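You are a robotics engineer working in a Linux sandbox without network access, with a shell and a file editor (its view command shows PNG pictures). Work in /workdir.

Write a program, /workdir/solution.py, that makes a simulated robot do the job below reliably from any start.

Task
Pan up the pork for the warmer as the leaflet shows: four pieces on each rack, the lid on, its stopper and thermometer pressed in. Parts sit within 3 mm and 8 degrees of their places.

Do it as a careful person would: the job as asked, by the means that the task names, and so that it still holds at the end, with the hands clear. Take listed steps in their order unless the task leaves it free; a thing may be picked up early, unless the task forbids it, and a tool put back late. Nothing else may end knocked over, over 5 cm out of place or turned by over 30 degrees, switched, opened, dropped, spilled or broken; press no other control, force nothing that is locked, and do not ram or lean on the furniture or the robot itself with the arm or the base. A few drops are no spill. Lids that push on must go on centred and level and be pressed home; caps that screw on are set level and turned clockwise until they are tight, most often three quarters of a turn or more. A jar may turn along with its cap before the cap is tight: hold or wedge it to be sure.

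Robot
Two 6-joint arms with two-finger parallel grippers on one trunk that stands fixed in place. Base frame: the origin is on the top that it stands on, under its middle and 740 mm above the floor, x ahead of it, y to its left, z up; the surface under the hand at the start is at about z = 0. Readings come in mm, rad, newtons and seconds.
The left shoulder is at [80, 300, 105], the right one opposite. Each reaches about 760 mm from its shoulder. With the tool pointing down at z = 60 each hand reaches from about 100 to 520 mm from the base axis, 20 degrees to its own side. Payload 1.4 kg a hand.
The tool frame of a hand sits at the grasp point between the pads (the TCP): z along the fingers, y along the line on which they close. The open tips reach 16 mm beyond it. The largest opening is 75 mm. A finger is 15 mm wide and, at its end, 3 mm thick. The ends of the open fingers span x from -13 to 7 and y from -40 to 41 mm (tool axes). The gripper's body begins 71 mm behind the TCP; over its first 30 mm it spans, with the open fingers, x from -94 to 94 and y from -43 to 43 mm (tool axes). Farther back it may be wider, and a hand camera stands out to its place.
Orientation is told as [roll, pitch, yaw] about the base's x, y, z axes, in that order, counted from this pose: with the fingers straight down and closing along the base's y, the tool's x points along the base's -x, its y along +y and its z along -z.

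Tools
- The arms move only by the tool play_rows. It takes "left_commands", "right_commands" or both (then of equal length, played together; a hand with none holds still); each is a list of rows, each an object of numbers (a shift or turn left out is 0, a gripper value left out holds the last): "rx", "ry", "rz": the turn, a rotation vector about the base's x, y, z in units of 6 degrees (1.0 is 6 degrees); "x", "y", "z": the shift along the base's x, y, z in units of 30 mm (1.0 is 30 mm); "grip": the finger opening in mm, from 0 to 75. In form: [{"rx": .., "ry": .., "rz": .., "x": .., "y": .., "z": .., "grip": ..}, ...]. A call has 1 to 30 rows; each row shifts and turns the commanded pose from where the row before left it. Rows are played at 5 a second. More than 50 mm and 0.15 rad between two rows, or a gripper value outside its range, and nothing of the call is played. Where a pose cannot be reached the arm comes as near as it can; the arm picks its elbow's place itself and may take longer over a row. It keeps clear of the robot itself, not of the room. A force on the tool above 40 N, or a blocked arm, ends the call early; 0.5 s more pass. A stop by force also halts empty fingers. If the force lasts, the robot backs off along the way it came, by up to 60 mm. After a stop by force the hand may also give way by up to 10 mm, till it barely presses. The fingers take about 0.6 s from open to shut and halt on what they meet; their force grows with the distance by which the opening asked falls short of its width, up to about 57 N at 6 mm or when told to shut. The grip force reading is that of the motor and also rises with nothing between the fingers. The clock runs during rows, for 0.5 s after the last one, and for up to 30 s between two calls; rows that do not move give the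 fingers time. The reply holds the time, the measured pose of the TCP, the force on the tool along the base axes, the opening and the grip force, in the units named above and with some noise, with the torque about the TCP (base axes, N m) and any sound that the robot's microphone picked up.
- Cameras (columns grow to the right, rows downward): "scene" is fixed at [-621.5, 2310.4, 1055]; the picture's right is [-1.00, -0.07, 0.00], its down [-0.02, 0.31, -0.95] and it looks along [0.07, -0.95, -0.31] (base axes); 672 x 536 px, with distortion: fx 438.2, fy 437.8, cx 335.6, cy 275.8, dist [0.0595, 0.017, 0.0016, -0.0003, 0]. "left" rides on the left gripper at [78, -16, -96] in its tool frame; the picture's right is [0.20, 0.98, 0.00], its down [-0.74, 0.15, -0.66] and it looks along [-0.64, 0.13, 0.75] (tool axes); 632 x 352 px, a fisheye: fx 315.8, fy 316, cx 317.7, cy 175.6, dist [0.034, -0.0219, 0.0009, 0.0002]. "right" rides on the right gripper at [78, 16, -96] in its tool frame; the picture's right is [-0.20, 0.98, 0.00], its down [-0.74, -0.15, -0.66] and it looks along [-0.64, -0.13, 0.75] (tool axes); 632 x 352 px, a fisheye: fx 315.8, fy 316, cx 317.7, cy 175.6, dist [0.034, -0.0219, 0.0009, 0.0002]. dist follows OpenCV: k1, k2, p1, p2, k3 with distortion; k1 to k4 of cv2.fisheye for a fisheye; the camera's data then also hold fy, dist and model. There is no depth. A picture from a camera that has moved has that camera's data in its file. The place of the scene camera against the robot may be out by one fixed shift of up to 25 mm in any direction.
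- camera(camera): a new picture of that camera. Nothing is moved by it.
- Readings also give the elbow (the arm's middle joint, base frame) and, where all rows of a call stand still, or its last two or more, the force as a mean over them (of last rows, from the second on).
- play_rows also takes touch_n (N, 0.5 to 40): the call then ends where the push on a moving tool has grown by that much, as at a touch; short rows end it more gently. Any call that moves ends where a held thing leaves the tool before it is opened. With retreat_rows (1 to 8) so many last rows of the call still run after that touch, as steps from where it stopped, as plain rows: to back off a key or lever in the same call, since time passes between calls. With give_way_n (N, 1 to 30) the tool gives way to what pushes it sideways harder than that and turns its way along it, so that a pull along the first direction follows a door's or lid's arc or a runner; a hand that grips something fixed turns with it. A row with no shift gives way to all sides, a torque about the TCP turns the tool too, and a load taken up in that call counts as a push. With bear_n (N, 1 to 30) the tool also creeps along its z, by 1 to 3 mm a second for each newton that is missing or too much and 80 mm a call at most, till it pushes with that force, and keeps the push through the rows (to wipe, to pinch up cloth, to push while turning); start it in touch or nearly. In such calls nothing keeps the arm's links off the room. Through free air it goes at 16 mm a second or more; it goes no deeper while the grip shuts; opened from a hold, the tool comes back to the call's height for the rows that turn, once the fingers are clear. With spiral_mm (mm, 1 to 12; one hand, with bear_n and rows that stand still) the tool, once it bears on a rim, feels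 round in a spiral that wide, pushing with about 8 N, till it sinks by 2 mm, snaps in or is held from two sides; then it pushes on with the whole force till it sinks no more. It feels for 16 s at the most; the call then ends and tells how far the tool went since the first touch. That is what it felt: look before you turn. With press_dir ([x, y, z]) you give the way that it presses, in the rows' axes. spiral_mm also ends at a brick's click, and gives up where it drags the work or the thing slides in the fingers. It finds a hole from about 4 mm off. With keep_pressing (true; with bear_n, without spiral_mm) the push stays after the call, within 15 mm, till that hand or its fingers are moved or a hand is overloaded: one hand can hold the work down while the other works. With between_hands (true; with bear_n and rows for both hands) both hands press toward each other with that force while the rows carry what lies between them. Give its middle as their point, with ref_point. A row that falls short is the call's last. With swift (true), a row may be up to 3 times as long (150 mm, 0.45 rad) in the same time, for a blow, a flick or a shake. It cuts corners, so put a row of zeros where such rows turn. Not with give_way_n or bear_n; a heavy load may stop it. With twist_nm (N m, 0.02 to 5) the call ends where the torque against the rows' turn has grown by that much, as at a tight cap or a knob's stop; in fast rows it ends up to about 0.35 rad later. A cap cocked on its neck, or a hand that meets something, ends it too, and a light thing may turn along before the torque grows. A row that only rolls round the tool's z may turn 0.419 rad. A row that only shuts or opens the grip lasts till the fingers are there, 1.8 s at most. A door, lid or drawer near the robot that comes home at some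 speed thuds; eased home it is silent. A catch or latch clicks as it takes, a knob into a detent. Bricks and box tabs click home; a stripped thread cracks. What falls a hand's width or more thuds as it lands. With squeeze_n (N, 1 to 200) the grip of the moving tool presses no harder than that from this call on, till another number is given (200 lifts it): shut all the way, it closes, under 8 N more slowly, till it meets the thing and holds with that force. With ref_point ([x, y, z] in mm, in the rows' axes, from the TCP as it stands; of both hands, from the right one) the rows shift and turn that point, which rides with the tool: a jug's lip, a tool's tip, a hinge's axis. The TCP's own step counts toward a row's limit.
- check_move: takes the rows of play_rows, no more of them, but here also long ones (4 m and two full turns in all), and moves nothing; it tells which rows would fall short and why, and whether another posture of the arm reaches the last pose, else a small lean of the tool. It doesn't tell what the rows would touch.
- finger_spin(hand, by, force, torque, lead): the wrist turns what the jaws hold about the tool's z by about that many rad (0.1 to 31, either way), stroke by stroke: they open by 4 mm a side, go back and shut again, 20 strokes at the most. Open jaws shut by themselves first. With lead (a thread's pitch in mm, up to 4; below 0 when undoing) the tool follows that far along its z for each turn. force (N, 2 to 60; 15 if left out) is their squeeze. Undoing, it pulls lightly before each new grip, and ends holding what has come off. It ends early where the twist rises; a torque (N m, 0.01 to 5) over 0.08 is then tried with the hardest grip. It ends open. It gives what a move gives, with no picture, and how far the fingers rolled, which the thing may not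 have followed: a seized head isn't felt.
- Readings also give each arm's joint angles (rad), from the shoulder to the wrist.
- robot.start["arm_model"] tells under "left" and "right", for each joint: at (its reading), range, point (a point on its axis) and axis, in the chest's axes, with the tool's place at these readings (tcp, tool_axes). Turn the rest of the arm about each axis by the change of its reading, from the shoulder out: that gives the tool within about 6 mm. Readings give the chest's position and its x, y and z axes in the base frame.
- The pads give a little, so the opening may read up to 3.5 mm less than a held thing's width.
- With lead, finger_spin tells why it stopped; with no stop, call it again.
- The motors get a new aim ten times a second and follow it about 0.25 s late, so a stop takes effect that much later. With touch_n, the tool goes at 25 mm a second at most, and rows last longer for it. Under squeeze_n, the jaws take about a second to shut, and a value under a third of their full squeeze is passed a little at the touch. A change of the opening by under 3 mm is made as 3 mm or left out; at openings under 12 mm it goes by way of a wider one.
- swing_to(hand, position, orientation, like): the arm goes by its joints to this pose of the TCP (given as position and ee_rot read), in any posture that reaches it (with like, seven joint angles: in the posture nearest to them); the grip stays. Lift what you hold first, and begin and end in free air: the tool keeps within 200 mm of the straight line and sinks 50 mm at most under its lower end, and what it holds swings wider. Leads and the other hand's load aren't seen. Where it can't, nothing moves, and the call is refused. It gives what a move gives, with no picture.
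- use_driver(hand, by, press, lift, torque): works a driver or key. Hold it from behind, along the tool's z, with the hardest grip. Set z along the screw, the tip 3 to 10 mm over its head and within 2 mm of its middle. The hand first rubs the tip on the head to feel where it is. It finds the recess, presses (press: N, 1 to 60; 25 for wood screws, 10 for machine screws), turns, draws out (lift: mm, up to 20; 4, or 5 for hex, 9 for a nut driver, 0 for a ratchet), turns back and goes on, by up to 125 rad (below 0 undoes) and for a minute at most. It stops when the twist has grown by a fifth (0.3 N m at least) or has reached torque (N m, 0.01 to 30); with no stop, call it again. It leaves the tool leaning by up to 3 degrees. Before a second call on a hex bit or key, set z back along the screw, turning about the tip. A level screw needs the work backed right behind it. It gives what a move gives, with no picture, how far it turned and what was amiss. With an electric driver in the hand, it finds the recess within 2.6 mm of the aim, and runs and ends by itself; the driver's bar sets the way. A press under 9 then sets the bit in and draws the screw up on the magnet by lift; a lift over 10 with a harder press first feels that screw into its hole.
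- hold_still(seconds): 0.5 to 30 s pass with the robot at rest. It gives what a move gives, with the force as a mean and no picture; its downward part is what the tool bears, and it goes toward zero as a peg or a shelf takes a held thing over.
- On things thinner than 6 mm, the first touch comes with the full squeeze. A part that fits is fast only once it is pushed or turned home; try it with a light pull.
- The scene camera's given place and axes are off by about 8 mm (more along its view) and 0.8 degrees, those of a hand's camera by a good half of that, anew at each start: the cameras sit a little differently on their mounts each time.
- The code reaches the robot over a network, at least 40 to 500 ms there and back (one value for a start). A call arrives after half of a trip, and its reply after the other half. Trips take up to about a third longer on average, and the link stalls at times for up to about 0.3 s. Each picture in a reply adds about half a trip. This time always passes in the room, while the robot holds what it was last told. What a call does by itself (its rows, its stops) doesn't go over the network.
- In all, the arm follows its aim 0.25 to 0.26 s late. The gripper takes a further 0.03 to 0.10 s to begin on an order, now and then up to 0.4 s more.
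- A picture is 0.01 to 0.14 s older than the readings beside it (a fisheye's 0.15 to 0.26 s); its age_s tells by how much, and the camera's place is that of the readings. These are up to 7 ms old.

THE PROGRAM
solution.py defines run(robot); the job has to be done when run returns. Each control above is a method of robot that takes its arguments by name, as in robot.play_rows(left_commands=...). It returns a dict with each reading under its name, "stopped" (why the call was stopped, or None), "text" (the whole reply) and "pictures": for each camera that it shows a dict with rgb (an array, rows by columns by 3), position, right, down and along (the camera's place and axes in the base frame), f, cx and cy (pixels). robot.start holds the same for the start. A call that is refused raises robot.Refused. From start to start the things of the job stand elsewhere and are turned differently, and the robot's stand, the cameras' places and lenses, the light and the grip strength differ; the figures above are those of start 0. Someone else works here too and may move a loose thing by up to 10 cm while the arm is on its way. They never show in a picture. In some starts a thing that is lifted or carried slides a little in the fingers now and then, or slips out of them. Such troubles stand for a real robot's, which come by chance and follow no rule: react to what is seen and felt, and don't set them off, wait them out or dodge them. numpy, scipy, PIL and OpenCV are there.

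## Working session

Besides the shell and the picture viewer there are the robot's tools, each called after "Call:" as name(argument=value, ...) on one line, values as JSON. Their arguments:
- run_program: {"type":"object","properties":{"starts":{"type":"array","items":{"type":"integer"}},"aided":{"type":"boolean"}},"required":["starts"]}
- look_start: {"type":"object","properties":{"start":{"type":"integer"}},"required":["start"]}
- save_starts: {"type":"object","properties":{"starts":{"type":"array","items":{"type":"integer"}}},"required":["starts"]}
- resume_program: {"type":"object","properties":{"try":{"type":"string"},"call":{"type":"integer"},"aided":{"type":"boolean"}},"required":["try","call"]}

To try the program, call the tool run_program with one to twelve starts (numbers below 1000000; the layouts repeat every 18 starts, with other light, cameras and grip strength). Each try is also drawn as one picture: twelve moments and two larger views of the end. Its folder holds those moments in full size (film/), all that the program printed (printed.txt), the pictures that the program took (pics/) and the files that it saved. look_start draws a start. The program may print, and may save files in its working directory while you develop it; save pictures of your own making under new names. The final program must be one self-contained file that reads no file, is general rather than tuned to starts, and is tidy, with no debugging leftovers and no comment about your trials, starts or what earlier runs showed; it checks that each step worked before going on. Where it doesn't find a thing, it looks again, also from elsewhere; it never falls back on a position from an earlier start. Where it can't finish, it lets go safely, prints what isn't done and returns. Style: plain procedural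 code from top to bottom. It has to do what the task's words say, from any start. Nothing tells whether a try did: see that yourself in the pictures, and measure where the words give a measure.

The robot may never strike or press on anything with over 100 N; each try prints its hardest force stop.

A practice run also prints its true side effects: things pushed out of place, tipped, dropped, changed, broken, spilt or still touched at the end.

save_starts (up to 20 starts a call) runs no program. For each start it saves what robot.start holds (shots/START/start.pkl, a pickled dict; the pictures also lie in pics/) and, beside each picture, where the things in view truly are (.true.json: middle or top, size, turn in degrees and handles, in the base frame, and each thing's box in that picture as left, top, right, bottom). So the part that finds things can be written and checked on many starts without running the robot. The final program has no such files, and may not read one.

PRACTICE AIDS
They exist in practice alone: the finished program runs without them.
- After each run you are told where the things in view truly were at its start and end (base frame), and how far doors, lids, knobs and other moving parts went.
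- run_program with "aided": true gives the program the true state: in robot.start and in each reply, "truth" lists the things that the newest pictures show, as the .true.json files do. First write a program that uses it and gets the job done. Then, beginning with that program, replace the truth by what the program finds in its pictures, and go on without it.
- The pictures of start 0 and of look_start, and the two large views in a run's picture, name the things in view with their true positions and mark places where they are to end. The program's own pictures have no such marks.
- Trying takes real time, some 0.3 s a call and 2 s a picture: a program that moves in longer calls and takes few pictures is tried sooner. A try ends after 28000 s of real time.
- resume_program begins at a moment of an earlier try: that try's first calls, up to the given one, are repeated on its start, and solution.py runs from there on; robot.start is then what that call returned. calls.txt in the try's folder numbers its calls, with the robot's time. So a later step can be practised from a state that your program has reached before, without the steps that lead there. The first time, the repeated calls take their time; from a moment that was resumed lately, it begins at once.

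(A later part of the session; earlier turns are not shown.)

```bash
cd /workdir; cat src/a_base.py src/b_models.py
```

```text
"""Pan up the pork: two racks with four pieces each, then the lid, its stopper and its thermometer.

Lengths are in mm and poses are 4 x 4 matrices in the frame of the table.  The hand cameras fit
models of the parts; one Kalman filter holds the poses of the parts and the errors of both arms.
"""
from contextlib import suppress
from itertools import chain, islice, product

import cv2
import numpy as np
from scipy.sparse.csgraph import dijkstra
from scipy.spatial.transform import Rotation


class Record:
    """A bag of named values."""

    def __init__(self, **values):
        vars(self).update(values)


class Setback(Exception):
    """A step went wrong in a way that a fresh look and another try may mend."""


# ------------------------------------------------------------------ poses

UP = np.array([0.0, 0.0, 1.0])
DEG = np.pi / 180


def shift(x=0.0, y=0.0, z=0.0):
    pose = np.eye(4)
    pose[:3, 3] = x, y, z
    return pose


def turn(axis, angle):
    """Rotation about axis 0, 1 or 2; an array of angles gives a stack of poses."""
    angle = np.asarray(angle, float)
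    pose = np.zeros(angle.shape + (4, 4))
    i, j = (axis + 1) % 3, (axis + 2) % 3
    pose[..., axis, axis] = pose[..., 3, 3] = 1
    pose[..., i, i] = pose[..., j, j] = np.cos(angle)
    pose[..., j, i] = np.sin(angle)
    pose[..., i, j] = -np.sin(angle)
    return pose


def inverse(pose):
    return np.linalg.inv(pose)


def carry(pose, points):
    return points @ np.swapaxes(pose[..., :3, :3], -1, -2) + pose[..., None, :3, 3]


def nudge(pose, step):
    """Shift a pose by step[:3] and turn it about its own origin by the rotation vector step[3:]."""
    moved = pose.copy()
    moved[:3, :3] = cv2.Rodrigues(np.array(step[3:], float))[0] @ pose[:3, :3]
    moved[:3, 3] += step[:3]
    return moved


def difference(pose, origin):
    """The step that nudges origin to pose."""
    rotation = Rotation.from_matrix(pose[:3, :3] @ origin[:3, :3].T)
    return np.r_[pose[:3, 3] - origin[:3, 3], rotation.as_rotvec()]


def heading(pose):
    return np.arctan2(pose[1, 0], pose[0, 0])


def length(vectors):
    return np.sqrt(np.sum(np.square(vectors), axis=-1))


def unit(vectors):
    return vectors / (length(vectors)[..., None] + 1e-9)


# ------------------------------------------------------------------ arms

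SIDE = {"left": 1.0, "right": -1.0}
JOINT_LOW = np.array([-2.583, -1.536, 0.40, -1.536, 0.25, -2.059])
JOINT_HIGH = np.array([3.019, 2.059, 3.054, 1.536, 2.89, 2.059])
UPPER_ARM, FOREARM, ELBOW_BEND = 264.0, np.hypot(60, 245), np.arctan2(60, 245)
TCP_FROM_WRIST = np.array([44.0, 0.0, 166.3])
FINGERS_DOWN = turn(1, np.pi)


def mount(hand):
    return shift(60, 300 * SIDE[hand], 105)


def links(hand, joints):
    """Frames of the six links and of the tool, for one set of joint angles or a stack of them."""
    side, q = SIDE[hand], np.moveaxis(np.asarray(joints, float), -1, 0)
    frames = [mount(hand) @ turn(2, -side * q[0])]
    for step in (shift(20) @ turn(1, q[1]), shift(z=UPPER_ARM) @ turn(1, q[2]),
                 shift(-60, 0, 245) @ turn(1, q[3]), shift(z=74) @ turn(0, side * (np.pi / 2 - q[4])),
                 turn(2, -side * q[5]), shift(*TCP_FROM_WRIST)):
        frames.append(frames[-1] @ step)
    return np.stack(frames, -3)


def solve_joints(hand, tool):
    """Joint angles for tool poses; NaN where the wrist is out of reach."""
    side = SIDE[hand]
    wrist = tool[..., :3, 3] - tool[..., :3, :3] @ TCP_FROM_WRIST - mount(hand)[:3, 3]
    azimuth = np.arctan2(wrist[..., 1], wrist[..., 0])
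    local = turn(2, -azimuth) @ tool
    pitch = np.arctan2(local[..., 0, 2], local[..., 2, 2]) % (2 * np.pi)
    swing = np.arcsin(np.clip(-local[..., 1, 2], -1, 1))
    rest = turn(0, -swing) @ turn(1, -pitch) @ local
    out = np.hypot(wrist[..., 0], wrist[..., 1]) - 20 - 74 * np.sin(pitch)
    rise = wrist[..., 2] - 74 * np.cos(pitch)
    cosine = (out ** 2 + rise ** 2 - UPPER_ARM ** 2 - FOREARM ** 2) / (2 * UPPER_ARM * FOREARM)
    bend = np.arccos(np.where(np.abs(cosine) < 1, cosine, np.nan))
    shoulder = np.arctan2(out, rise) - np.arctan2(FOREARM * np.sin(bend), UPPER_ARM + FOREARM * np.cos(bend))
    elbow = bend + ELBOW_BEND
    return np.stack([-side * azimuth, shoulder, elbow, pitch - shoulder - elbow, np.pi / 2 - side * swing,
                     -side * np.arctan2(rest[..., 1, 0], rest[..., 0, 0])], -1)


def joint_room(joints):
    """Angle left to the nearest joint limit; negative where there is no solution."""
    return np.nan_to_num(np.minimum(joints - JOINT_LOW, JOINT_HIGH - joints).min(-1), nan=-1.0)


def joint_axes(hand, frames):
    side = SIDE[hand]
    return np.stack([frames[..., link, :3, axis] * sign for link, (axis, sign) in
                     enumerate([(2, -side), (1, 1), (1, 1), (1, 1), (0, -side), (2, -side)])], -2)


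def weight_torques(hand, frames, load=0.0):
    """Torque in N m that the arm's own weight and a load in kg put on each joint."""
    origins = frames[..., :3, 3]
    along = frames[..., 6, :3, 2]
    masses = [(1, 1.47, (origins[..., 1, :] + origins[..., 2, :]) / 2),
              (2, 0.98, (origins[..., 2, :] + origins[..., 3, :]) / 2),
              (3, 0.46, (origins[..., 3, :] + origins[..., 4, :]) / 2),
              (4, 0.35, origins[..., 4, :] + 10 * along),
              (5, 0.60, origins[..., 4, :] + 80 * along), (5, load, origins[..., 6, :])]
    axes, torques = joint_axes(hand, frames), np.zeros(frames.shape[:-3] + (6,))
    for link, mass, centre in masses:
        lever = centre[..., None, :] - origins[..., :link + 1, :]
        torques[..., :link + 1] += 9.81e-3 * mass * (lever[..., 0] * axes[..., :link + 1, 1]
                                                     - lever[..., 1] * axes[..., :link + 1, 0])
    return torques


# ------------------------------------------------------------------ cameras

FOCAL, CENTRE = np.array([315.8, 316.0]), np.array([317.7, 175.6])
DISTORTION = (0.034, -0.0219, 0.0009, 0.0002)
WIDTH, HEIGHT = 632, 352


def camera_mount(hand):
    side = SIDE[hand]
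    axes = [[0.2028 * side, 0.9792, 0], [-0.7386, 0.1529 * side, -0.6566], [-0.643, 0.1332 * side, 0.7542]]
    pose = shift(78, -16.2 * side, -96.3)
    pose[:3, :3] = Rotation.from_matrix(np.transpose(axes)).as_matrix()
    return pose


def project(points):
    """Pixels of points given in the frame of a hand camera."""
    radius = np.hypot(points[..., 0], points[..., 1]) + 1e-9
    angle = np.minimum(np.arctan2(radius, points[..., 2]), 1.5)
    bent = angle * np.polyval(DISTORTION[::-1] + (1.0,), angle ** 2)
    return CENTRE + FOCAL * points[..., :2] * (bent / radius)[..., None]


# ------------------------------------------------------------------ models of the things

GREY, MEAT, RED, BLUE = range(4)


def strip(corners, spacing, radius=0.0, bright=0, face=(0, 0), up=UP, channel=GREY):
    """Edge samples along a polyline.

    A row holds the point, the tangent, the brighter side, the direction that it shows to, the radius
    if it is a bright bar, and the picture channel.  Sides count outward from a counterclockwise loop.
    """
    corners = np.array(corners, float)
    steps = np.diff(corners, axis=0)
    ends = np.r_[0, np.cumsum(length(steps))]
    count = max(round(ends[-1] / spacing), 1)
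    places = (np.arange(count) + 0.5) * ends[-1] / count
    index = np.searchsorted(ends, places) - 1
    tangents = unit(steps[index])
    outward = unit(np.cross(tangents, up))
    return np.column_stack([corners[index] + (places - ends[index])[:, None] * tangents, tangents, bright * outward,
                            face[0] * outward + face[1] * np.array(up), np.full(count, radius), np.full(count, channel)])


def loop(half_x, half_y, corner, z, x=0.0, y=0.0):
    """A closed counterclockwise rectangle with round corners."""
    arcs = []
    for quarter, signs in enumerate([(1, 1), (-1, 1), (-1, -1), (1, -1)]):
        angles = (quarter + np.linspace(0, 1, 7)) * np.pi / 2
        centre = np.multiply(signs, (half_x - corner, half_y - corner)) + (x, y)
        arcs.append(np.c_[centre + corner * np.c_[np.cos(angles), np.sin(angles)], np.full(7, z)])
    return np.vstack(arcs + [arcs[0][:1]])


def ring(radius, z, x=0.0, y=0.0):
    return loop(radius, radius, radius, z, x, y)


def slab(half_x, half_y, corner, low, high, x=0.0, y=0.0, wall=1e3):
    """An upright solid over a rounded rectangle; hollow if a wall thickness is given."""
    return np.array([x, y, (low + high) / 2, half_x - corner, half_y - corner, (high - low) / 2, corner, wall])


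def distance_to(solids, points, beyond):
    """Signed distance from points to the nearest of the (pose, slabs) solids, exact up to beyond."""
    flat = points.reshape(-1, 3)
    nearest = np.full(len(flat), beyond + 1.0)
    for pose, slabs in solids:
        local = (flat - pose[:3, 3]) @ pose[:3, :3]
        size = slabs[:, 3:6] + slabs[:, 6:7] * [1, 1, 0] + beyond
        close = np.all((local > (slabs[:, :3] - size).min(0)) & (local < (slabs[:, :3] + size).max(0)), 1)
        if close.any():
            x, y, z = np.moveaxis(np.abs(local[close, None] - slabs[:, :3]) - slabs[:, 3:6], -1, 0)
            side = np.hypot(np.maximum(x, 0), np.maximum(y, 0)) + np.minimum(np.maximum(x, y), 0) - slabs[:, 6]
            side = np.maximum(side, -side - slabs[:, 7])
            gap = np.hypot(np.maximum(side, 0), np.maximum(z, 0)) + np.minimum(np.maximum(side, z), 0)
            nearest[close] = np.minimum(nearest[close], gap.min(1))
    return nearest.reshape(points.shape[:-1])


def model(name, slabs, edges=(), bodies=(), **options):
    """A kind of thing; its origin lies on the surface that it stands on.

    slabs fill its volume, edges are its visible lines, and bodies are convex parts known by their outline.
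    hints are lines near which that outline mostly runs; they only serve the search.
    """
    traits = dict(channel=GREY, roughness=0.3, spacing=3.0, needed=0.45, period=np.pi, opaque=True, mass=0.02, hints=[])
    return Record(name=name, slabs=np.array(slabs), edges=np.vstack([np.zeros((0, 14)), *edges]), bodies=list(bodies),
                  **{**traits, **options})


def rack_model(name, deck, half_width):
    """Wires along x at the height deck, raised cross bars, a tab in the middle and four legs."""
    bars = (-133.6, -73.5, 73.5, 133.6)
    edges = [strip([(-128, y, deck), (128, y, deck)], 20, 1.2) for y in np.linspace(-60, 60, 11)]
    edges += [strip([(x, -56, deck + 6.9), (x, 56, deck + 6.9)], 4, 1.5) for x in bars]
    edges += [strip([(0, -22, deck + 32.3), (0, 22, deck + 32.3)], 4, 2)]
    slabs = [slab(136, 62, 0, deck - 2, deck + 1.5), slab(2, 25, 0, deck, deck + 33)]
    slabs += [slab(1.5, 62, 0, deck, deck + 8.5, x) for x in bars]
    slabs += [slab(2, 2, 0, 0, deck, x, y) for x in (-116, 116) for y in (2 - half_width, half_width - 2)]
    return model(name, slabs, edges, mass=0.15)


def lathe(*profile):
    """Corners of a round convex body from (radius, z) pairs."""
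    return np.vstack([ring(radius, z) for radius, z in profile])


PAN_FLOOR, LOW_DECK, TALL_DECK, GRATE_TOP = 4.0, 7.9, 60.4, 18.0
GROMMET_X, GROMMET_Z, HANDLE_Z = 73.5, 78.5, 105.0
PORK_BOX = np.array([101.0, 44.0])
PAN = model("pan", [slab(158, 92, 39, 55, 60, wall=9), slab(151, 86, 34, 0, 55, wall=5), slab(145, 80, 30, 0, PAN_FLOOR)],
            [strip(loop(149.3, 83, 31, 59.8), 7, bright=1), strip(loop(157.6, 91.9, 39.7, 59.3), 7),
             strip(loop(146.6, 81.4, 29.6, 2.2), 7, bright=1, face=(1, -0.25))], needed=0.4)
LOW_RACK = rack_model("low rack", LOW_DECK, 62.5)
TALL_RACK = rack_model("tall rack", TALL_DECK, 76)
LID = model("lid", [slab(157, 91, 39, 0, 8), slab(148, 82, 30, 8, 40), slab(145, 79, 27, 40, 68), slab(137, 71, 20, 68, 76),
                    slab(40, 6, 6, 99, 112), slab(6, 6, 6, 76, 99, -34), slab(6, 6, 6, 76, 99, 34)],
            [strip([(-24, 0, HANDLE_Z), (24, 0, HANDLE_Z)], 3, 6)]
            + [strip(ring(8, 80.2, x), 3, bright=-1, face=(1, 0.1)) for x in (-34, 34)]
            + [strip(ring(radius, z, side * GROMMET_X), spacing, bright=bright) for side, radius, z, spacing, bright in
               ((-1, 11.3, GROMMET_Z, 3, -1), (-1, 6, 77.2, 2.4, 1), (1, 9.1, GROMMET_Z, 3, -1), (1, 2.6, 77.2, 1.6, 1))],
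            [loop(157, 91.2, 39.5, 5.5),
             np.vstack([loop(144.6 + more, 78.7 + more, 27 + more, z) for more, z in ((3.9, 7), (0, 59), (-2.8, 65.7), (-14, 74.7))])],
            hints=[strip(loop(141, 75, 24, 67), 7)], spacing=7.0, needed=0.4, mass=0.45)
GRATE = model("grate", [slab(152, 140, 4, 0, 13.5), slab(152, 128, 0, 13.5, GRATE_TOP)],
              [strip([(-146, y, 17), (146, y, 17)], 20, 1.5) for y in np.linspace(-126.4, 126.4, 15)]
              + [strip(loop(151, 137.4, 4, 11.4), 8)], needed=0.35, opaque=False)
PORK = model("pork", [slab(50, 21.5, 20, 0, 28), slab(44, 16, 15, 28, 40)],
             bodies=[np.vstack([loop(x, y, y, z) for x, y, z in
                                ((46, 17, 2.5), (50.3, 19.5, 10), (50.4, 20.5, 20), (44, 17.5, 32), (33, 10.5, 38.6))])],
             channel=MEAT, roughness=2.0, spacing=4.0, needed=0.4, mass=0.1)
STOPPER = model("stopper", [slab(5.3, 5.3, 5.3, 0, 8), slab(13, 13, 13, 8, 12), slab(8.5, 8.5, 8.5, 12, 28.5)],
                bodies=[lathe((4.6, 0), (5.3, 1), (5.3, 7.9)), lathe((12.7, 7.9), (12.7, 10.8), (7.5, 13)),
                        lathe((7.5, 13), (8.5, 25.8), (7.1, 27.7))], channel=RED, spacing=1.5, period=0.0)
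THERMOMETER = model("thermometer", [slab(2.2, 2.2, 2.2, 0, 21.5), slab(7.5, 7.5, 7.5, 21.5, 25.5), slab(21, 21, 21, 25.5, 38)],
                    [strip(ring(19.1, 37.7), 2.5, bright=-1, face=(-1, 0.3)), strip(ring(21, 35.6), 2.5, bright=-1, face=(1, -0.1))],
                    [lathe((2.2, 0), (2.2, 22)), lathe((7.5, 21.5), (7.5, 26)), lathe((19.7, 25.5), (21, 27.6), (21, 35.5), (19.1, 37.7))],
                    spacing=2.5, needed=0.5, period=0.0)
HOLDER = model("holder", [slab(60, 22, 0, 0, 30), slab(81, 11, 0, 0, 5)],
               bodies=[np.vstack([loop(58.5, 20.5, 0, z) for z in (0, 30)])], channel=BLUE, roughness=1.0, needed=0.35)
LEAFLET = model("leaflet", [slab(212, 96 - z / 4, 0, z, z + 45, y=z / 4) for z in range(0, 265, 45)],
                [strip([(-210, -94, 3), (210, -94, 3), (210, 42, 265), (-210, 42, 265), (-210, -94, 3)], 12,
                       bright=-1, up=(0, -0.89, 0.46))], roughness=2.0, needed=0.35, period=2 * np.pi)
```

```bash
cd /workdir; cat src/c_fit.py src/d_search.py
```

```text
# ------------------------------------------------------------------ fitting a model to a picture

NEAR = np.array([5, 5, 7, 2 * DEG, 2 * DEG, 3 * DEG])


def edges_of(kind, pose, camera):
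    """The model's edges in the table frame, with the outline that its round bodies show to this camera."""
    edges = np.vstack([kind.edges] + outline(kind, (inverse(pose) @ camera)[:3, 3]))
    edges[:, :12] = (edges[:, :12].reshape(-1, 4, 3) @ pose[:3, :3].T).reshape(-1, 12)
    edges[:, :3] += pose[:3, 3]
    return edges


def outline(kind, eye):
    """Edge samples round the union of the model's convex bodies, as seen from eye."""
    ahead = unit(-eye)
    across = unit(np.cross(ahead, np.eye(3)[np.argmin(np.abs(ahead))]))
    plane = np.stack([across, np.cross(ahead, across)], 1)
    rims = []
    for body in kind.bodies:
        depths = (body - eye) @ ahead / length(eye)
        flat = np.float32((body - eye) @ plane / depths[:, None])
        order = cv2.convexHull(flat, returnPoints=False)[:, 0]
        order = np.r_[order, order[0]]
        rims.append((flat[order], depths[order]))
    parts = []
    for flat, depths in rims:
        part = strip(flat @ plane.T, kind.spacing, bright=0 if kind.channel == GREY else -1, up=ahead, channel=kind.channel)
        ends = np.r_[0, np.cumsum(length(np.diff(flat, axis=0)))]
        depth = np.interp((np.arange(len(part)) + 0.5) * ends[-1] / len(part), ends, depths)
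        clear = np.ones(len(part), bool)
        for other, _ in rims:
            if other is not flat:
                clear &= [cv2.pointPolygonTest(other, point, True) < -0.3 for point in (part[:, :3] @ plane).tolist()]
        part[:, :3] = eye + (part[:, :3] - eye) * depth[:, None]
        parts.append(part[clear])
    return parts


def sample(image, pixels):
    flat = np.float32(pixels).reshape(len(pixels), -1, 2)
    return cv2.remap(image, flat, None, cv2.INTER_LINEAR, borderMode=cv2.BORDER_REPLICATE).reshape(pixels.shape[:-1])


def in_picture(view, points):
    """Which points lie in the part of the picture that the fingers leave free."""
    pixels = project(carry(inverse(view.camera), points))
    inside = np.all((pixels > 0) & (pixels < [WIDTH - 1, HEIGHT - 1]), -1)
    columns, rows = np.moveaxis(np.where(inside[..., None], pixels, 0).round().astype(int), -1, 0)
    return inside & view.free[rows, columns]


def facing(view, edges):
    back = unit(view.camera[:3, 3] - edges[:, :3])
    return (np.sum(back * edges[:, 9:12], 1) >= 0) & (length(np.cross(back, edges[:, 3:6])) > 0.2)


def in_sight(view, edges, screens=(), backdrops=()):
    """Which edge samples face the camera, lie in the picture, are behind no screen and before no backdrop."""
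    back = view.camera[:3, 3] - edges[:, :3]
    seen = facing(view, edges) & in_picture(view, edges[:, :3])
    for solids, steps in ((screens, np.r_[0, np.geomspace(4, 260, 24)]), (backdrops, -np.arange(5, 200, 12))):
        if len(solids) and seen.any():
            steps = np.minimum(steps, length(back[seen])[:, None] - 30)
            rays = edges[seen, None, :3] + steps[..., None] * unit(back[seen])[:, None]
            seen[seen] = distance_to(solids, rays, 1).min(1) > 1
    return seen


def profiles(view, edges, centre, reach):
    """How strongly each edge shows at half-pixel steps across it, and how a change of pose moves it."""
    into_camera = inverse(view.camera)
    points = edges[:, :3]
    pixels = project(carry(into_camera, points))
    slopes = np.stack([project(carry(into_camera, points + step)) - pixels for step in np.eye(3)], 1)
    along = unit(np.einsum("ni,nij->nj", edges[:, 3:6], slopes))
    across = along[:, ::-1] * [1, -1]
    gradient = np.einsum("nij,nj->ni", slopes, across)
    offsets = np.arange(-reach, reach + 0.1, 0.5)
    is_bar = edges[:, 12] > 0
    half_width = np.where(is_bar, np.maximum(length(gradient) * edges[:, 12], 0.9), 0)
    sides = np.stack([-half_width + 0.8, -half_width - 0.8, half_width + 0.8, half_width - 0.8], 1)
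    spots = (pixels[:, None, None, None] + (sides[:, :, None] + offsets)[..., None, None] * across[:, None, None, None]
             + np.array([-1.5, 0, 1.5])[:, None] * along[:, None, None, None])
    values = np.zeros(spots.shape[:3])
    for channel in np.unique(edges[:, 13]).astype(int):
        chosen = edges[:, 13] == channel
        values[chosen] = sample(view.images[channel], spots[chosen]).mean(-1)
    rise, fall = values[:, 0] - values[:, 1], values[:, 3] - values[:, 2]
    sign = np.sign(np.sum(gradient * edges[:, 6:9], 1))[:, None]
    strength = np.where(is_bar[:, None], (rise + fall) / 2 - np.abs(rise - fall) / 4,
                        np.where(sign == 0, np.abs(rise), rise * sign))
    return strength, np.hstack([gradient, np.cross(points - centre, gradient)])


def peaks(strength):
    """Offsets in pixels and weights of the local maxima of each profile."""
    before, here, after = strength[:, :-2], strength[:, 1:-1], strength[:, 2:]
    is_peak = (here >= before) & (here > after) & (here > 0.025)
    offsets = (np.arange(here.shape[1]) - (here.shape[1] - 1) / 2) / 2
    offsets = offsets + 0.25 * (before - after) / np.minimum(before - 2 * here + after, -1e-6)
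    return np.where(is_peak, offsets, 0), np.where(is_peak, np.tanh(here / 0.12), 0)


def best_guess(strength, jacobian, spread):
    """The change of pose, drawn from its spread, that puts the most samples on edges."""
    random = np.random.default_rng(0)
    root, rows = np.linalg.cholesky(spread), np.arange(len(strength))
    response = np.float32(np.pad(np.tanh(np.maximum(strength, 0) / 0.15), ((0, 0), (1, 1))))
    middle = response.shape[1] // 2
    chosen = np.zeros((1, 6))
    for size, count in ((1.1, 1500), (0.45, 60), (0.2, 50), (0.08, 40)):
        blur = max(size * middle / 16, 1)
        smooth = cv2.GaussianBlur(response, (0, 1), blur, sigmaY=0.01)
        draws = np.vstack([chosen, (chosen + size * random.normal(size=(count, len(chosen), 6))).reshape(-1, 6)])
        columns = np.clip(np.rint(2 * draws @ (jacobian @ root).T).astype(int) + middle, 0, 2 * middle)
        scores = smooth[rows, columns].mean(1) - 0.002 * length(draws) ** 2
        chosen = draws[np.argsort(-scores)[:10]]
    return root @ chosen[0]


def fit(view, kind, expected, spread, hidden_by=(), start=None):
    """Fit a model near its expected pose, or near start; gives the pose, its spread and how well it matched.

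    score is the part of the visible edges that was found beyond chance, share the part that was visible.
    """
    pose, firmness = expected if start is None else start, np.linalg.inv(spread)
    for stage, width in enumerate((0, 1.5, 1.0, 0.7)):
        edges = edges_of(kind, pose, view.camera)
        if stage < 2 or kind.bodies:
            seen = in_sight(view, edges, *hidden_by)
        if seen.sum() < 12:
            return Record(pose=expected, score=0.0, share=0.0, surprise=0.0)
        share, edges = seen.sum() / max(facing(view, edges).sum(), seen.sum()), edges[seen]
        if stage == 0:
            jacobian = profiles(view, edges, pose[:3, 3], 0)[1]
            near = spread if start is None else np.linalg.inv(firmness + np.diag(NEAR ** -2.0))
            reach = np.ceil(min(3 * np.percentile(np.sqrt(np.sum(jacobian @ near * jacobian, 1)), 80), 30))
            if reach > 3:
                pose = nudge(pose, best_guess(*profiles(view, edges, pose[:3, 3], reach), near))
            continue
        slack = np.hypot(1, kind.roughness * FOCAL[0] / np.median(length(edges[:, :3] - view.camera[:3, 3])))
        width *= slack
        reach = np.ceil(5 * width)
        strength, jacobian = profiles(view, edges, pose[:3, 3], reach)
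        offsets, weights = peaks(strength)
        so_far, step = difference(pose, expected), np.zeros(6)
        for _ in range(4):
            belief = weights * np.exp(-0.5 * ((offsets - (jacobian @ step)[:, None]) / width) ** 2)
            total = belief.sum(1)
            trust = total / (total + 0.15) / slack ** 2
            target = np.sum(belief * offsets, 1) / (total + 1e-9)
            information = firmness + jacobian.T @ (jacobian * trust[:, None])
            step = np.linalg.solve(information, jacobian.T @ (trust * target) - firmness @ so_far)
        pose = nudge(pose, step)
    chance = min(weights.sum(1).mean() * 1.25 * width / (reach - 0.5), 0.8)
    step = difference(pose, expected)
    return Record(pose=pose, spread=np.linalg.inv(information), step=step, surprise=step @ firmness @ step,
                  score=(belief.max(1).mean() - chance) / (1 - chance), share=share, edges=edges, found=belief.max(1))
# ------------------------------------------------------------------ searching a picture

CELL, MARGIN = 6.0, 40
DIRECTIONS = np.arange(12) * np.pi / 12


def ground(centre, radius, z, cell):
    """A level square grid of points, indexed by x and then by y."""
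    steps = np.arange(-radius, radius, cell) + cell / 2
    x, y = np.meshgrid(centre[0] + steps, centre[1] + steps, indexing="ij")
    return np.stack([x, y, np.full_like(x, z)], -1)


def edge_maps(view, channel, centre, radius, z):
    """Per direction and per cell of a level plane: how clearly a step up, a step down, a bar or any step shows."""
    points = ground(centre, radius, z, CELL / 2)
    seen = in_picture(view, points) & (length(points - view.camera[:3, 3]) < 750)
    flat = sample(view.images[channel], project(carry(inverse(view.camera), points)))
    dx, dy, dxx, dyy, dxy = (cv2.Sobel(flat, -1, in_y, in_x, scale=0.25)
                             for in_x, in_y in ((1, 0), (0, 1), (2, 0), (0, 2), (1, 1)))
    slope, twist = np.hypot(dx, dy) + 1e-6, np.hypot(dxx - dyy, 2 * dxy) + 1e-6
    step_size = np.tanh(slope / 0.15) * seen
    bar_size = np.tanh(np.maximum(twist - dxx - dyy, 0) / 0.4) * seen
    maps = []
    for angle in np.float32(DIRECTIONS):
        cosine = (dx * np.cos(angle) + dy * np.sin(angle)) / slope
        double = ((dyy - dxx) * np.cos(2 * angle) - 2 * dxy * np.sin(2 * angle)) / twist
        layers = [size * np.maximum(1 - (1 - agreement) / fade, 0) for size, agreement, fade in
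                  ((step_size, cosine, 0.1), (step_size, -cosine, 0.1), (bar_size, double, 0.4))]
        maps.append([cv2.dilate(layer, np.ones((4, 4)))[1::2, 1::2] for layer in layers])
    maps = np.array(maps)
    maps = np.concatenate([maps, maps[:, :2].max(1, keepdims=True)], 1)
    return np.int8(100 * (maps - 0.6 * maps.mean(0)))


def search(view, kind, rest, centre, radius, count, cache):
    """The turns and level shifts of the pose rest, within radius of centre, that best explain a picture."""
    size = 2 * round(radius / CELL)
    edges = edges_of(kind, rest, shift(z=2000))
    if kind.bodies:
        edges[len(kind.edges):, 2] = edges[len(kind.edges):, 2].mean()
    edges = np.vstack([edges[edges[:, 11] >= 0]] + [hint + np.eye(14)[2] * rest[2, 3] for hint in kind.hints])
    edges = edges[::max(len(edges) // 110, 1)]
    levels = [(kind.channel, z) for z in np.round(edges[:, 2] / 16 + 0.01) * 16]
    for channel, z in set(levels) - set(cache):
        cache[channel, z] = edge_maps(view, channel, centre, (size / 2 + MARGIN) * CELL, z)
    normals = np.cross(edges[:, 3:6], UP)
    polarity = np.sign(np.sum(normals * edges[:, 6:9], 1))
    yaws = np.arange(0, (kind.period if rest[2, 2] > 0.99 else 2 * np.pi) + 0.01, 4 * DEG)
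    scores = np.zeros((len(yaws), size, size), np.int16)
    for score, yaw in zip(scores, yaws):
        cells = np.rint(carry(turn(2, yaw), edges[:, :3])[:, :2] / CELL).astype(int) + MARGIN
        facing = np.rint((np.arctan2(normals[:, 1], normals[:, 0]) + yaw + np.pi * (polarity < 0)) * 12 / np.pi) % 24
        layers = np.where(edges[:, 12] > 0, 2, np.where(polarity == 0, 3, facing // 12))
        for (i, j), level, direction, layer in zip(cells.tolist(), levels, (facing % 12).astype(int), layers.astype(int)):
            score += cache[level][direction, layer, i:i + size, j:j + size]
    best, best_yaw, poses = scores.max(0), yaws[scores.argmax(0)], []
    while len(poses) < count and best.max() > 15 * len(edges):
        i, j = np.unravel_index(best.argmax(), best.shape)
        x, y = centre[:2] + (np.array([i, j]) - size / 2 + 0.5) * CELL
        poses.append(shift(x, y) @ turn(2, best_yaw[i, j]) @ rest)
        best[max(i - 4, 0):i + 5, max(j - 4, 0):j + 5] = 0
    return poses
```

```bash
cd /workdir; cat src/e_filter.py src/f_find.py
```

```text
# ------------------------------------------------------------------ the estimate of arms and things

# An arm's errors: joint offsets, joint give per N m, a drift that fades with posture, and its mount.
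OFFSETS, GIVE, DRIFT, BASE = slice(0, 6), slice(6, 12), slice(12, 18), slice(18, 24)
USUAL_ERRORS = np.r_[np.r_[np.zeros(6), 0, 0.06, 0, 0.15, 0.75, 0, np.zeros(6)] * DEG, 2.8, 0, -1, 0, -0.87 * DEG, 0]
ERROR_SIZES = np.r_[np.r_[0.6, 0.6, 0.7, 2.7, 1.8, 2.7, 0.001, 0.03, 0.03, 0.2, 0.25, 0.3,
                          0.1, 0.08, 0.1, 0.15, 0.15, 0.15] * DEG, 11, 4, 4, np.array([0.3, 0.55, 0.1]) * DEG]
BACKLASH = np.array([0.14, 0, 0, 0, 0.04, 0.04]) * DEG
MOUNT_SIZES = np.array([4, 4, 4, 0.5 * DEG, 0.5 * DEG, 0.5 * DEG])


def new_world(robot):
    arms = {hand: Record(hand=hand, errors=USUAL_ERRORS.copy(), slot=slice(24 * index, 24 * index + 24),
                         camera=camera_mount(hand), mount_spread=np.diag(MOUNT_SIZES ** 2), held=None,
                         joints=np.zeros(6), last_look=np.zeros(6), slack=np.zeros(6), failures=[])
            for index, hand in enumerate(SIDE)}
    world = Record(robot=robot, arms=arms, things=[], spread=np.diag(np.tile(ERROR_SIZES, 2) ** 2),
                   unexplored=[], random=np.random.default_rng(0))
    note(world, robot.start)
    return world


def note(world, reply):
    """Take in the readings of a reply."""
    for hand, arm in world.arms.items():
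        joints = np.delete(reply[hand + "_joint angles"], 2)
        arm.slack = np.clip(arm.slack - (joints - arm.joints), -BACKLASH, BACKLASH)
        arm.joints, arm.opening = joints, reply[hand + "_grip_width"]
        if arm.held:
            arm.held.pose = tool_pose(arm) @ arm.held.grip
    return reply


def joint_errors(arm, joints, load=None):
    load = (arm.held.kind.mass if arm.held else 0.0) if load is None else load
    return arm.errors[OFFSETS] + arm.errors[DRIFT] + arm.errors[GIVE] * weight_torques(arm.hand, links(arm.hand, joints), load)


def mount_error(arm):
    return nudge(mount(arm.hand), arm.errors[BASE]) @ inverse(mount(arm.hand))


def true_links(arm, joints):
    """Where the links truly are at these joint readings."""
    return mount_error(arm) @ links(arm.hand, joints + joint_errors(arm, joints))


def tool_pose(arm):
    return true_links(arm, arm.joints + arm.slack)[6]


def joints_for(arm, tool):
    """The joint readings at which the tool truly has this pose."""
    joints = solve_joints(arm.hand, inverse(mount_error(arm)) @ tool)
    return joints - joint_errors(arm, joints)


def turned_spread(pose, sizes):
    """The spread in table axes of errors whose sizes are given along the pose's heading."""
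    axes = np.kron(np.eye(2), turn(2, heading(pose))[:3, :3])
    return axes @ np.diag(np.square(sizes)) @ axes.T


def add_thing(world, kind):
    count = len(world.spread)
    world.spread = np.pad(world.spread, (0, 6))
    world.things.append(Record(kind=kind, slot=slice(count, count + 6), pose=None, place=None, seen=False, checked=False,
                               covered=False, corrections=0))
    return world.things[-1]


def forget(world, thing, pose, sizes):
    """Start a thing's estimate anew at this pose."""
    thing.pose, thing.checked = pose, False
    world.spread[thing.slot] = world.spread[:, thing.slot] = 0
    world.spread[thing.slot, thing.slot] = turned_spread(pose, sizes)


def loosen(world, thing, sizes):
    world.spread[thing.slot, thing.slot] += turned_spread(thing.pose, sizes)


def solids(things):
    return [(thing.pose, thing.kind.slabs) for thing in things if thing.pose is not None]


def blinds(world, thing):
    """The solids that may hide a thing, and those against which its outline would not show."""
    others = [other for other in world.things if other is not thing]
    return (solids(other for other in others if other.kind.opaque),
            solids(other for other in others if other.kind.channel == thing.kind.channel != GREY))


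def aim(world, view):
    """Bring a view's camera pose up to date; the drift of other postures is forgotten on the way."""
    arm = view.arm
    kept = np.exp(-length(view.joints - arm.last_look) / 1.2)
    arm.last_look = view.joints
    arm.errors[DRIFT] *= kept
    index = np.arange(arm.slot.start, arm.slot.stop)[DRIFT]
    world.spread[index] *= kept
    world.spread[:, index] *= kept
    world.spread[index, index] += (1 - kept ** 2) * ERROR_SIZES[DRIFT] ** 2
    view.camera = true_links(arm, view.joints)[6] @ arm.camera


def arm_effect(world, arm, joints, point):
    """How the errors of the estimate shift and turn a point that rides with the hand."""
    frames = true_links(arm, joints)
    axes = joint_axes(arm.hand, frames)
    by_joint = np.hstack([np.cross(axes, point - frames[:6, :3, 3]), axes]).T
    by_mount = np.eye(6)
    by_mount[:3, 3:] = np.cross(np.eye(3), point - mount(arm.hand)[:3, 3]).T
    effect = np.zeros((6, len(world.spread)))
    effect[:, arm.slot] = np.hstack([by_joint, by_joint * weight_torques(arm.hand, frames), by_joint, by_mount])
    return effect


def is_exact(kind):
    """Whether a model is so true to its thing that any view of it tells where it is."""
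    return kind.roughness < 1


def fit_noise(kind, ray):
    """What a fit to one picture may be off by, for the model is not exact; most of it along the ray."""
    span = length(kind.slabs[:, 3:5] + kind.slabs[:, 6:7]).max()
    error = kind.roughness / 1.5 + length(ray) / 1500
    noise = np.diag(np.square([error] * 3 + [2 * error / span] * 2 + [error / span]))
    noise[:3, :3] += np.outer(ray, ray) * (error / span) ** 2
    return noise


def absorb(world, effect, spread, step, new_spread):
    """Kalman update: a quantity that was expected with this spread has moved by step and has new_spread."""
    gain = np.linalg.solve(spread, effect @ world.spread).T
    change = gain @ step
    world.spread -= gain @ (spread - new_spread) @ gain.T
    world.spread = (world.spread + world.spread.T) / 2
    for arm in world.arms.values():
        arm.errors = arm.errors + change[arm.slot]
    for thing in world.things:
        if thing.pose is not None:
            thing.pose = nudge(thing.pose, change[thing.slot])


def examine(world, view, thing, start=None):
    """Fit a thing where it is expected."""
    aim(world, view)
    centre = thing.pose[:3, 3]
    effect = -arm_effect(world, view.arm, view.joints, centre)
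    effect[:, thing.slot] = np.eye(6)
    spread = effect @ world.spread @ effect.T + fit_noise(thing.kind, centre - view.camera[:3, 3])
    found = fit(view, thing.kind, thing.pose, spread, blinds(world, thing), start)
    found.good = found.score > thing.kind.needed and found.share > 0.15 and found.surprise < 28
    found.effect, found.prior = effect, spread
    return found


def observe(world, view, thing, start=None):
    """Fit a thing where it is expected and, if it is there, learn from the fit."""
    found = examine(world, view, thing, start)
    if found.good:
        absorb(world, found.effect, found.prior, found.step, found.spread)
    return found


def measure_pork(world, view, thing):
    """Centre a piece between its extremes as seen from above: the pieces differ in shape but fill the same box."""
    aim(world, view)
    grid = ground((0, 0), 64, 18, 0.5)[:, 68:-68]
    meat = sample(view.images[MEAT], project(carry(inverse(view.camera) @ thing.pose, grid))) > 0.5
    labels = cv2.connectedComponents(cv2.morphologyEx(np.uint8(meat), cv2.MORPH_OPEN, np.ones((5, 5))))[1]
    spots = grid[labels == np.bincount(labels[labels > 0], minlength=2).argmax()][:, :2]
    excess = np.abs(np.ptp(spots, axis=0) - PORK_BOX)
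    if np.any(excess > 7):
        return False
    effect = -arm_effect(world, view.arm, view.joints, thing.pose[:3, 3])
    effect[:, thing.slot] = np.eye(6)
    effect = thing.pose[:3, :2].T @ effect[:3]
    noise = np.diag(np.array([0.6, 0.9]) ** 2 + (excess / 3) ** 2)
    spread = effect @ world.spread @ effect.T + noise
    absorb(world, effect, spread, (spots.min(0) + spots.max(0)) / 2, np.zeros((2, 2)))
    return True


def remember(world):
    return world.spread.copy(), [(item, vars(item).copy()) for item in [*world.arms.values(), *world.things]]


def recall(world, memory):
    world.spread = memory[0].copy()
    for item, fields in memory[1]:
        vars(item).update(fields)


# ------------------------------------------------------------------ pictures

FINGER = np.array([(6.7, 0, 16), (6.7, 2.6, 16), (-5.5, 0, 16), (-5.5, 2.6, 16),
                   (6.7, 0, -10.4), (6.7, 7.5, -10.4), (-27, 0, -10.4), (-27, 7.5, -10.4),
                   (6.7, 2, -53.3), (6.7, 25.5, -53.3), (-64, 2, -53.3), (-64, 25.5, -53.3),
                   (6.7, 2, -72), (6.7, 25.5, -72), (-64, 2, -72), (-64, 25.5, -72)])


def free_pixels(arm):
    """The part of the picture that the gripper does not cover."""
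    free = np.ones((HEIGHT, WIDTH), np.uint8)
    parts = [FINGER[rows] * [1, side, 1] + [0, side * arm.opening / 2, 0]
             for side in (1, -1) for rows in (slice(0, 8), slice(4, 16))]
    shares = np.linspace(0, 1, 5)[:, None, None, None]
    for corners in parts + [loop(45, 48, 0, -60, -38)[::7], loop(45, 48, 0, -75, -38)[::7]]:
        dense = (shares * corners + (1 - shares) * corners[:, None]).reshape(-1, 3)
        cv2.fillConvexPoly(free, cv2.convexHull(project(carry(inverse(arm.camera), dense)).astype(np.int32)), 0)
    return cv2.erode(free, np.ones((9, 9)), borderValue=0) > 0


def channels(rgb):
    """Local contrast, and three cuts of a redness that is blind to grey, to brass and to the colour cast."""
    grey = cv2.GaussianBlur(np.float32(rgb).mean(2), (0, 0), 0.5) + 12
    logs = np.log(cv2.GaussianBlur(np.float32(rgb), (0, 0), 0.7) + 12)
    redness = logs @ np.float32([1, -1.6, 0.6])
    redness -= np.median(redness[np.abs(redness - np.percentile(redness[::5], 30)) < 0.1])
    meat = cv2.GaussianBlur(cv2.medianBlur(4 * np.clip(redness, 0.08, 0.24), 5), (0, 0), 0.7)
    return [grey / cv2.GaussianBlur(grey, (0, 0), 12), meat, np.maximum(redness - 0.35, 0), np.clip(-3 * redness, 0.1, 0.7)]


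def take_view(world, arm):
    rgb = world.robot.camera(camera=arm.hand)["pictures"][arm.hand]["rgb"]
    view = Record(arm=arm, joints=arm.joints + arm.slack, free=free_pixels(arm), images=channels(rgb))
    aim(world, view)
    return view


def find_camera_mount(arm, view):
    """Correct the camera's place on the hand from the edges of the open fingers."""
    edges = []
    for side in (1, -1):
        corners = FINGER * [1, side, 1] + [0, side * arm.opening / 2, 0]
        far_edge = [(-5.6, side * arm.opening / 2, 15.3), (-48, side * (arm.opening / 2 + 2.2), -34.6)]
        edges += [strip(corners[[0, 1, 5, 9]], 2, bright=-side, up=(1, 0, 0)), strip(far_edge, 3, bright=side, up=(1, 0, 0))]
    on_hand = Record(camera=arm.camera, images=view.images, free=np.indices((HEIGHT, WIDTH))[0] < 295)
    found = fit(on_hand, model("fingers", [], edges), np.eye(4), arm.mount_spread)
    if found.score > 0.5 and found.surprise < 28:
        arm.camera = inverse(found.pose) @ arm.camera
        arm.mount_spread = found.spread + np.diag((MOUNT_SIZES / 20) ** 2)
    return found


# ------------------------------------------------------------------ finding things

WANTED = [PAN, GRATE, LOW_RACK, TALL_RACK, LID, HOLDER, LEAFLET] + [PORK] * 8 + [STOPPER, THERMOMETER]
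SMALL = ("pork", "stopper", "thermometer")
ON_TABLE = np.array([60, 60, 0.3, 0.1 * DEG, 0.1 * DEG, 0.5])


def supports(world, thing):
    return solids(other for other in world.things if other is not thing and other.kind in (GRATE, PAN, LID, LOW_RACK, TALL_RACK))


def doubt(world, thing, pose):
    """The sizes of the errors of a pose that a search has given; pork may lie aslant on an edge."""
    kind = thing.kind
    if kind is PORK:
        ends = carry(pose, np.array([(x, 0, 0) for x in np.linspace(-52, 52, 9)]))
        gaps = distance_to(supports(world, thing), ends, 5)
        level = gaps.max() < 3 or (gaps.min() > 5 and abs(pose[2, 3]) < 3)
        return np.array([12, 12, 2 if level else 7, 1 * DEG, (1 if level else 12) * DEG, 12 * DEG])
    return np.array([12, 12, 5, 2 * DEG, 2 * DEG, 0.01]) if kind.name in SMALL else ON_TABLE


def middle(kind, pose):
    return carry(pose, UP[None] * (kind.slabs[:, 2] + kind.slabs[:, 5]).max() / 2)[0]


def onto_support(world, thing, pose, eye):
    """Slide a small thing along the line of sight until it stands on something."""
    if thing.kind.name not in SMALL:
        return pose
    ray = middle(thing.kind, pose) - eye
    steps = (np.arange(150, -1, -3.0) - pose[2, 3])[:, None] / ray[2] * ray
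    stands = np.r_[distance_to(supports(world, thing), pose[:3, 3] + steps[:-1], 1) < 1, True]
    return shift(*steps[stands.argmax()]) @ pose


def sightings(world, view, things, centre, radius, floor=0.0):
    """Search one picture for things of these kinds; gives the fits that are worth a closer look."""
    aim(world, view)
    cache, results = {}, []
    for thing in things:
        kind = thing.kind
        for pose in search(view, kind, shift(z=floor), centre, radius, 9 if kind is PORK else 3, cache):
            pose = onto_support(world, thing, pose, view.camera[:3, 3])
            effect = arm_effect(world, view.arm, view.joints, pose[:3, 3])
            spread = (effect @ world.spread @ effect.T + turned_spread(pose, doubt(world, thing, pose))
                      + fit_noise(kind, pose[:3, 3] - view.camera[:3, 3]))
            found = fit(view, kind, pose, spread, blinds(world, thing)[:1], pose)
            if found.score > kind.needed and found.share > 0.35 and found.surprise < 20:
                results.append(Record(kind=kind, view=view, rest=pose, seen=inverse(view.camera) @ found.pose,
                                      quality=found.score * np.sqrt(found.share)))
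    return sorted(results, key=lambda sighting: -sighting.quality)


def seen_pose(world, sighting, like):
    """Where a sighting puts its thing now, turned by the thing's symmetry to head as like does."""
    aim(world, sighting.view)
    pose = sighting.view.camera @ sighting.seen
    return pose @ turn(2, np.pi) if sighting.kind.period == np.pi and pose[:3, 0] @ like[:3, 0] < 0 else pose


def adopt(world, thing, sighting):
    """Start a thing's estimate from a sighting, unless another thing is there."""
    pose = seen_pose(world, sighting, sighting.rest)
    others = solids(other for other in world.things if other is not thing)
    if distance_to(others, middle(thing.kind, pose)[None], 0)[0] < 0:
        return False
    rest = shift(*pose[:2, 3], sighting.rest[2, 3]) @ turn(2, heading(pose))
    forget(world, thing, rest, doubt(world, thing, rest))
    return observe(world, sighting.view, thing, pose).good


def agreement(world, views, thing):
    """Fit a thing in all views, nearest first; how much more speaks for its being there than against it."""
    ordered = sorted(views, key=lambda view: length(view.camera[:3, 3] - thing.pose[:3, 3]))
    fits = [observe(world, view, thing) for view in ordered if length(view.camera[:3, 3] - thing.pose[:3, 3]) < 680]
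    return sum(found.share * (1 if found.good else -1) for found in fits)


def sight_table(world, views, things):
    """Search what each view shows of the table."""
    kinds = list({thing.kind.name: thing for thing in things}.values())
    results = []
    for view in views:
        ahead = view.camera[:3, 2] - 0.15 * view.camera[:3, 1]
        centre = view.camera[:3, 3] + ahead * min(view.camera[2, 3] / max(-ahead[2], 0.1), 500)
        results += sightings(world, view, kinds, centre, 390)
    return sorted(results, key=lambda sighting: -sighting.quality)


def calibrate(world, landmarks, candidates):
    """Learn the arms' errors from sightings of the parts that can be told from a single picture."""
    left = candidates
    for _ in range(2):
        waiting, left = left, []
        for sighting in waiting:
            thing, memory = next(thing for thing in landmarks if thing.kind is sighting.kind), remember(world)
            if not (adopt(world, thing, sighting) if thing.pose is None
                    else observe(world, sighting.view, thing, seen_pose(world, sighting, thing.pose)).good):
                recall(world, memory)
                left.append(sighting)
    for thing in landmarks:
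        thing.pose = None
    world.spread *= 4


def identify(world, views, things, candidates):
    """Give each thing the best of the sightings that the other views bear out."""
    for thing in things:
        for sighting in [sighting for sighting in candidates if sighting.kind is thing.kind]:
            candidates.remove(sighting)
            memory = remember(world)
            if adopt(world, thing, sighting) and agreement(world, views, thing) > 0.5:
                break
            recall(world, memory)
```

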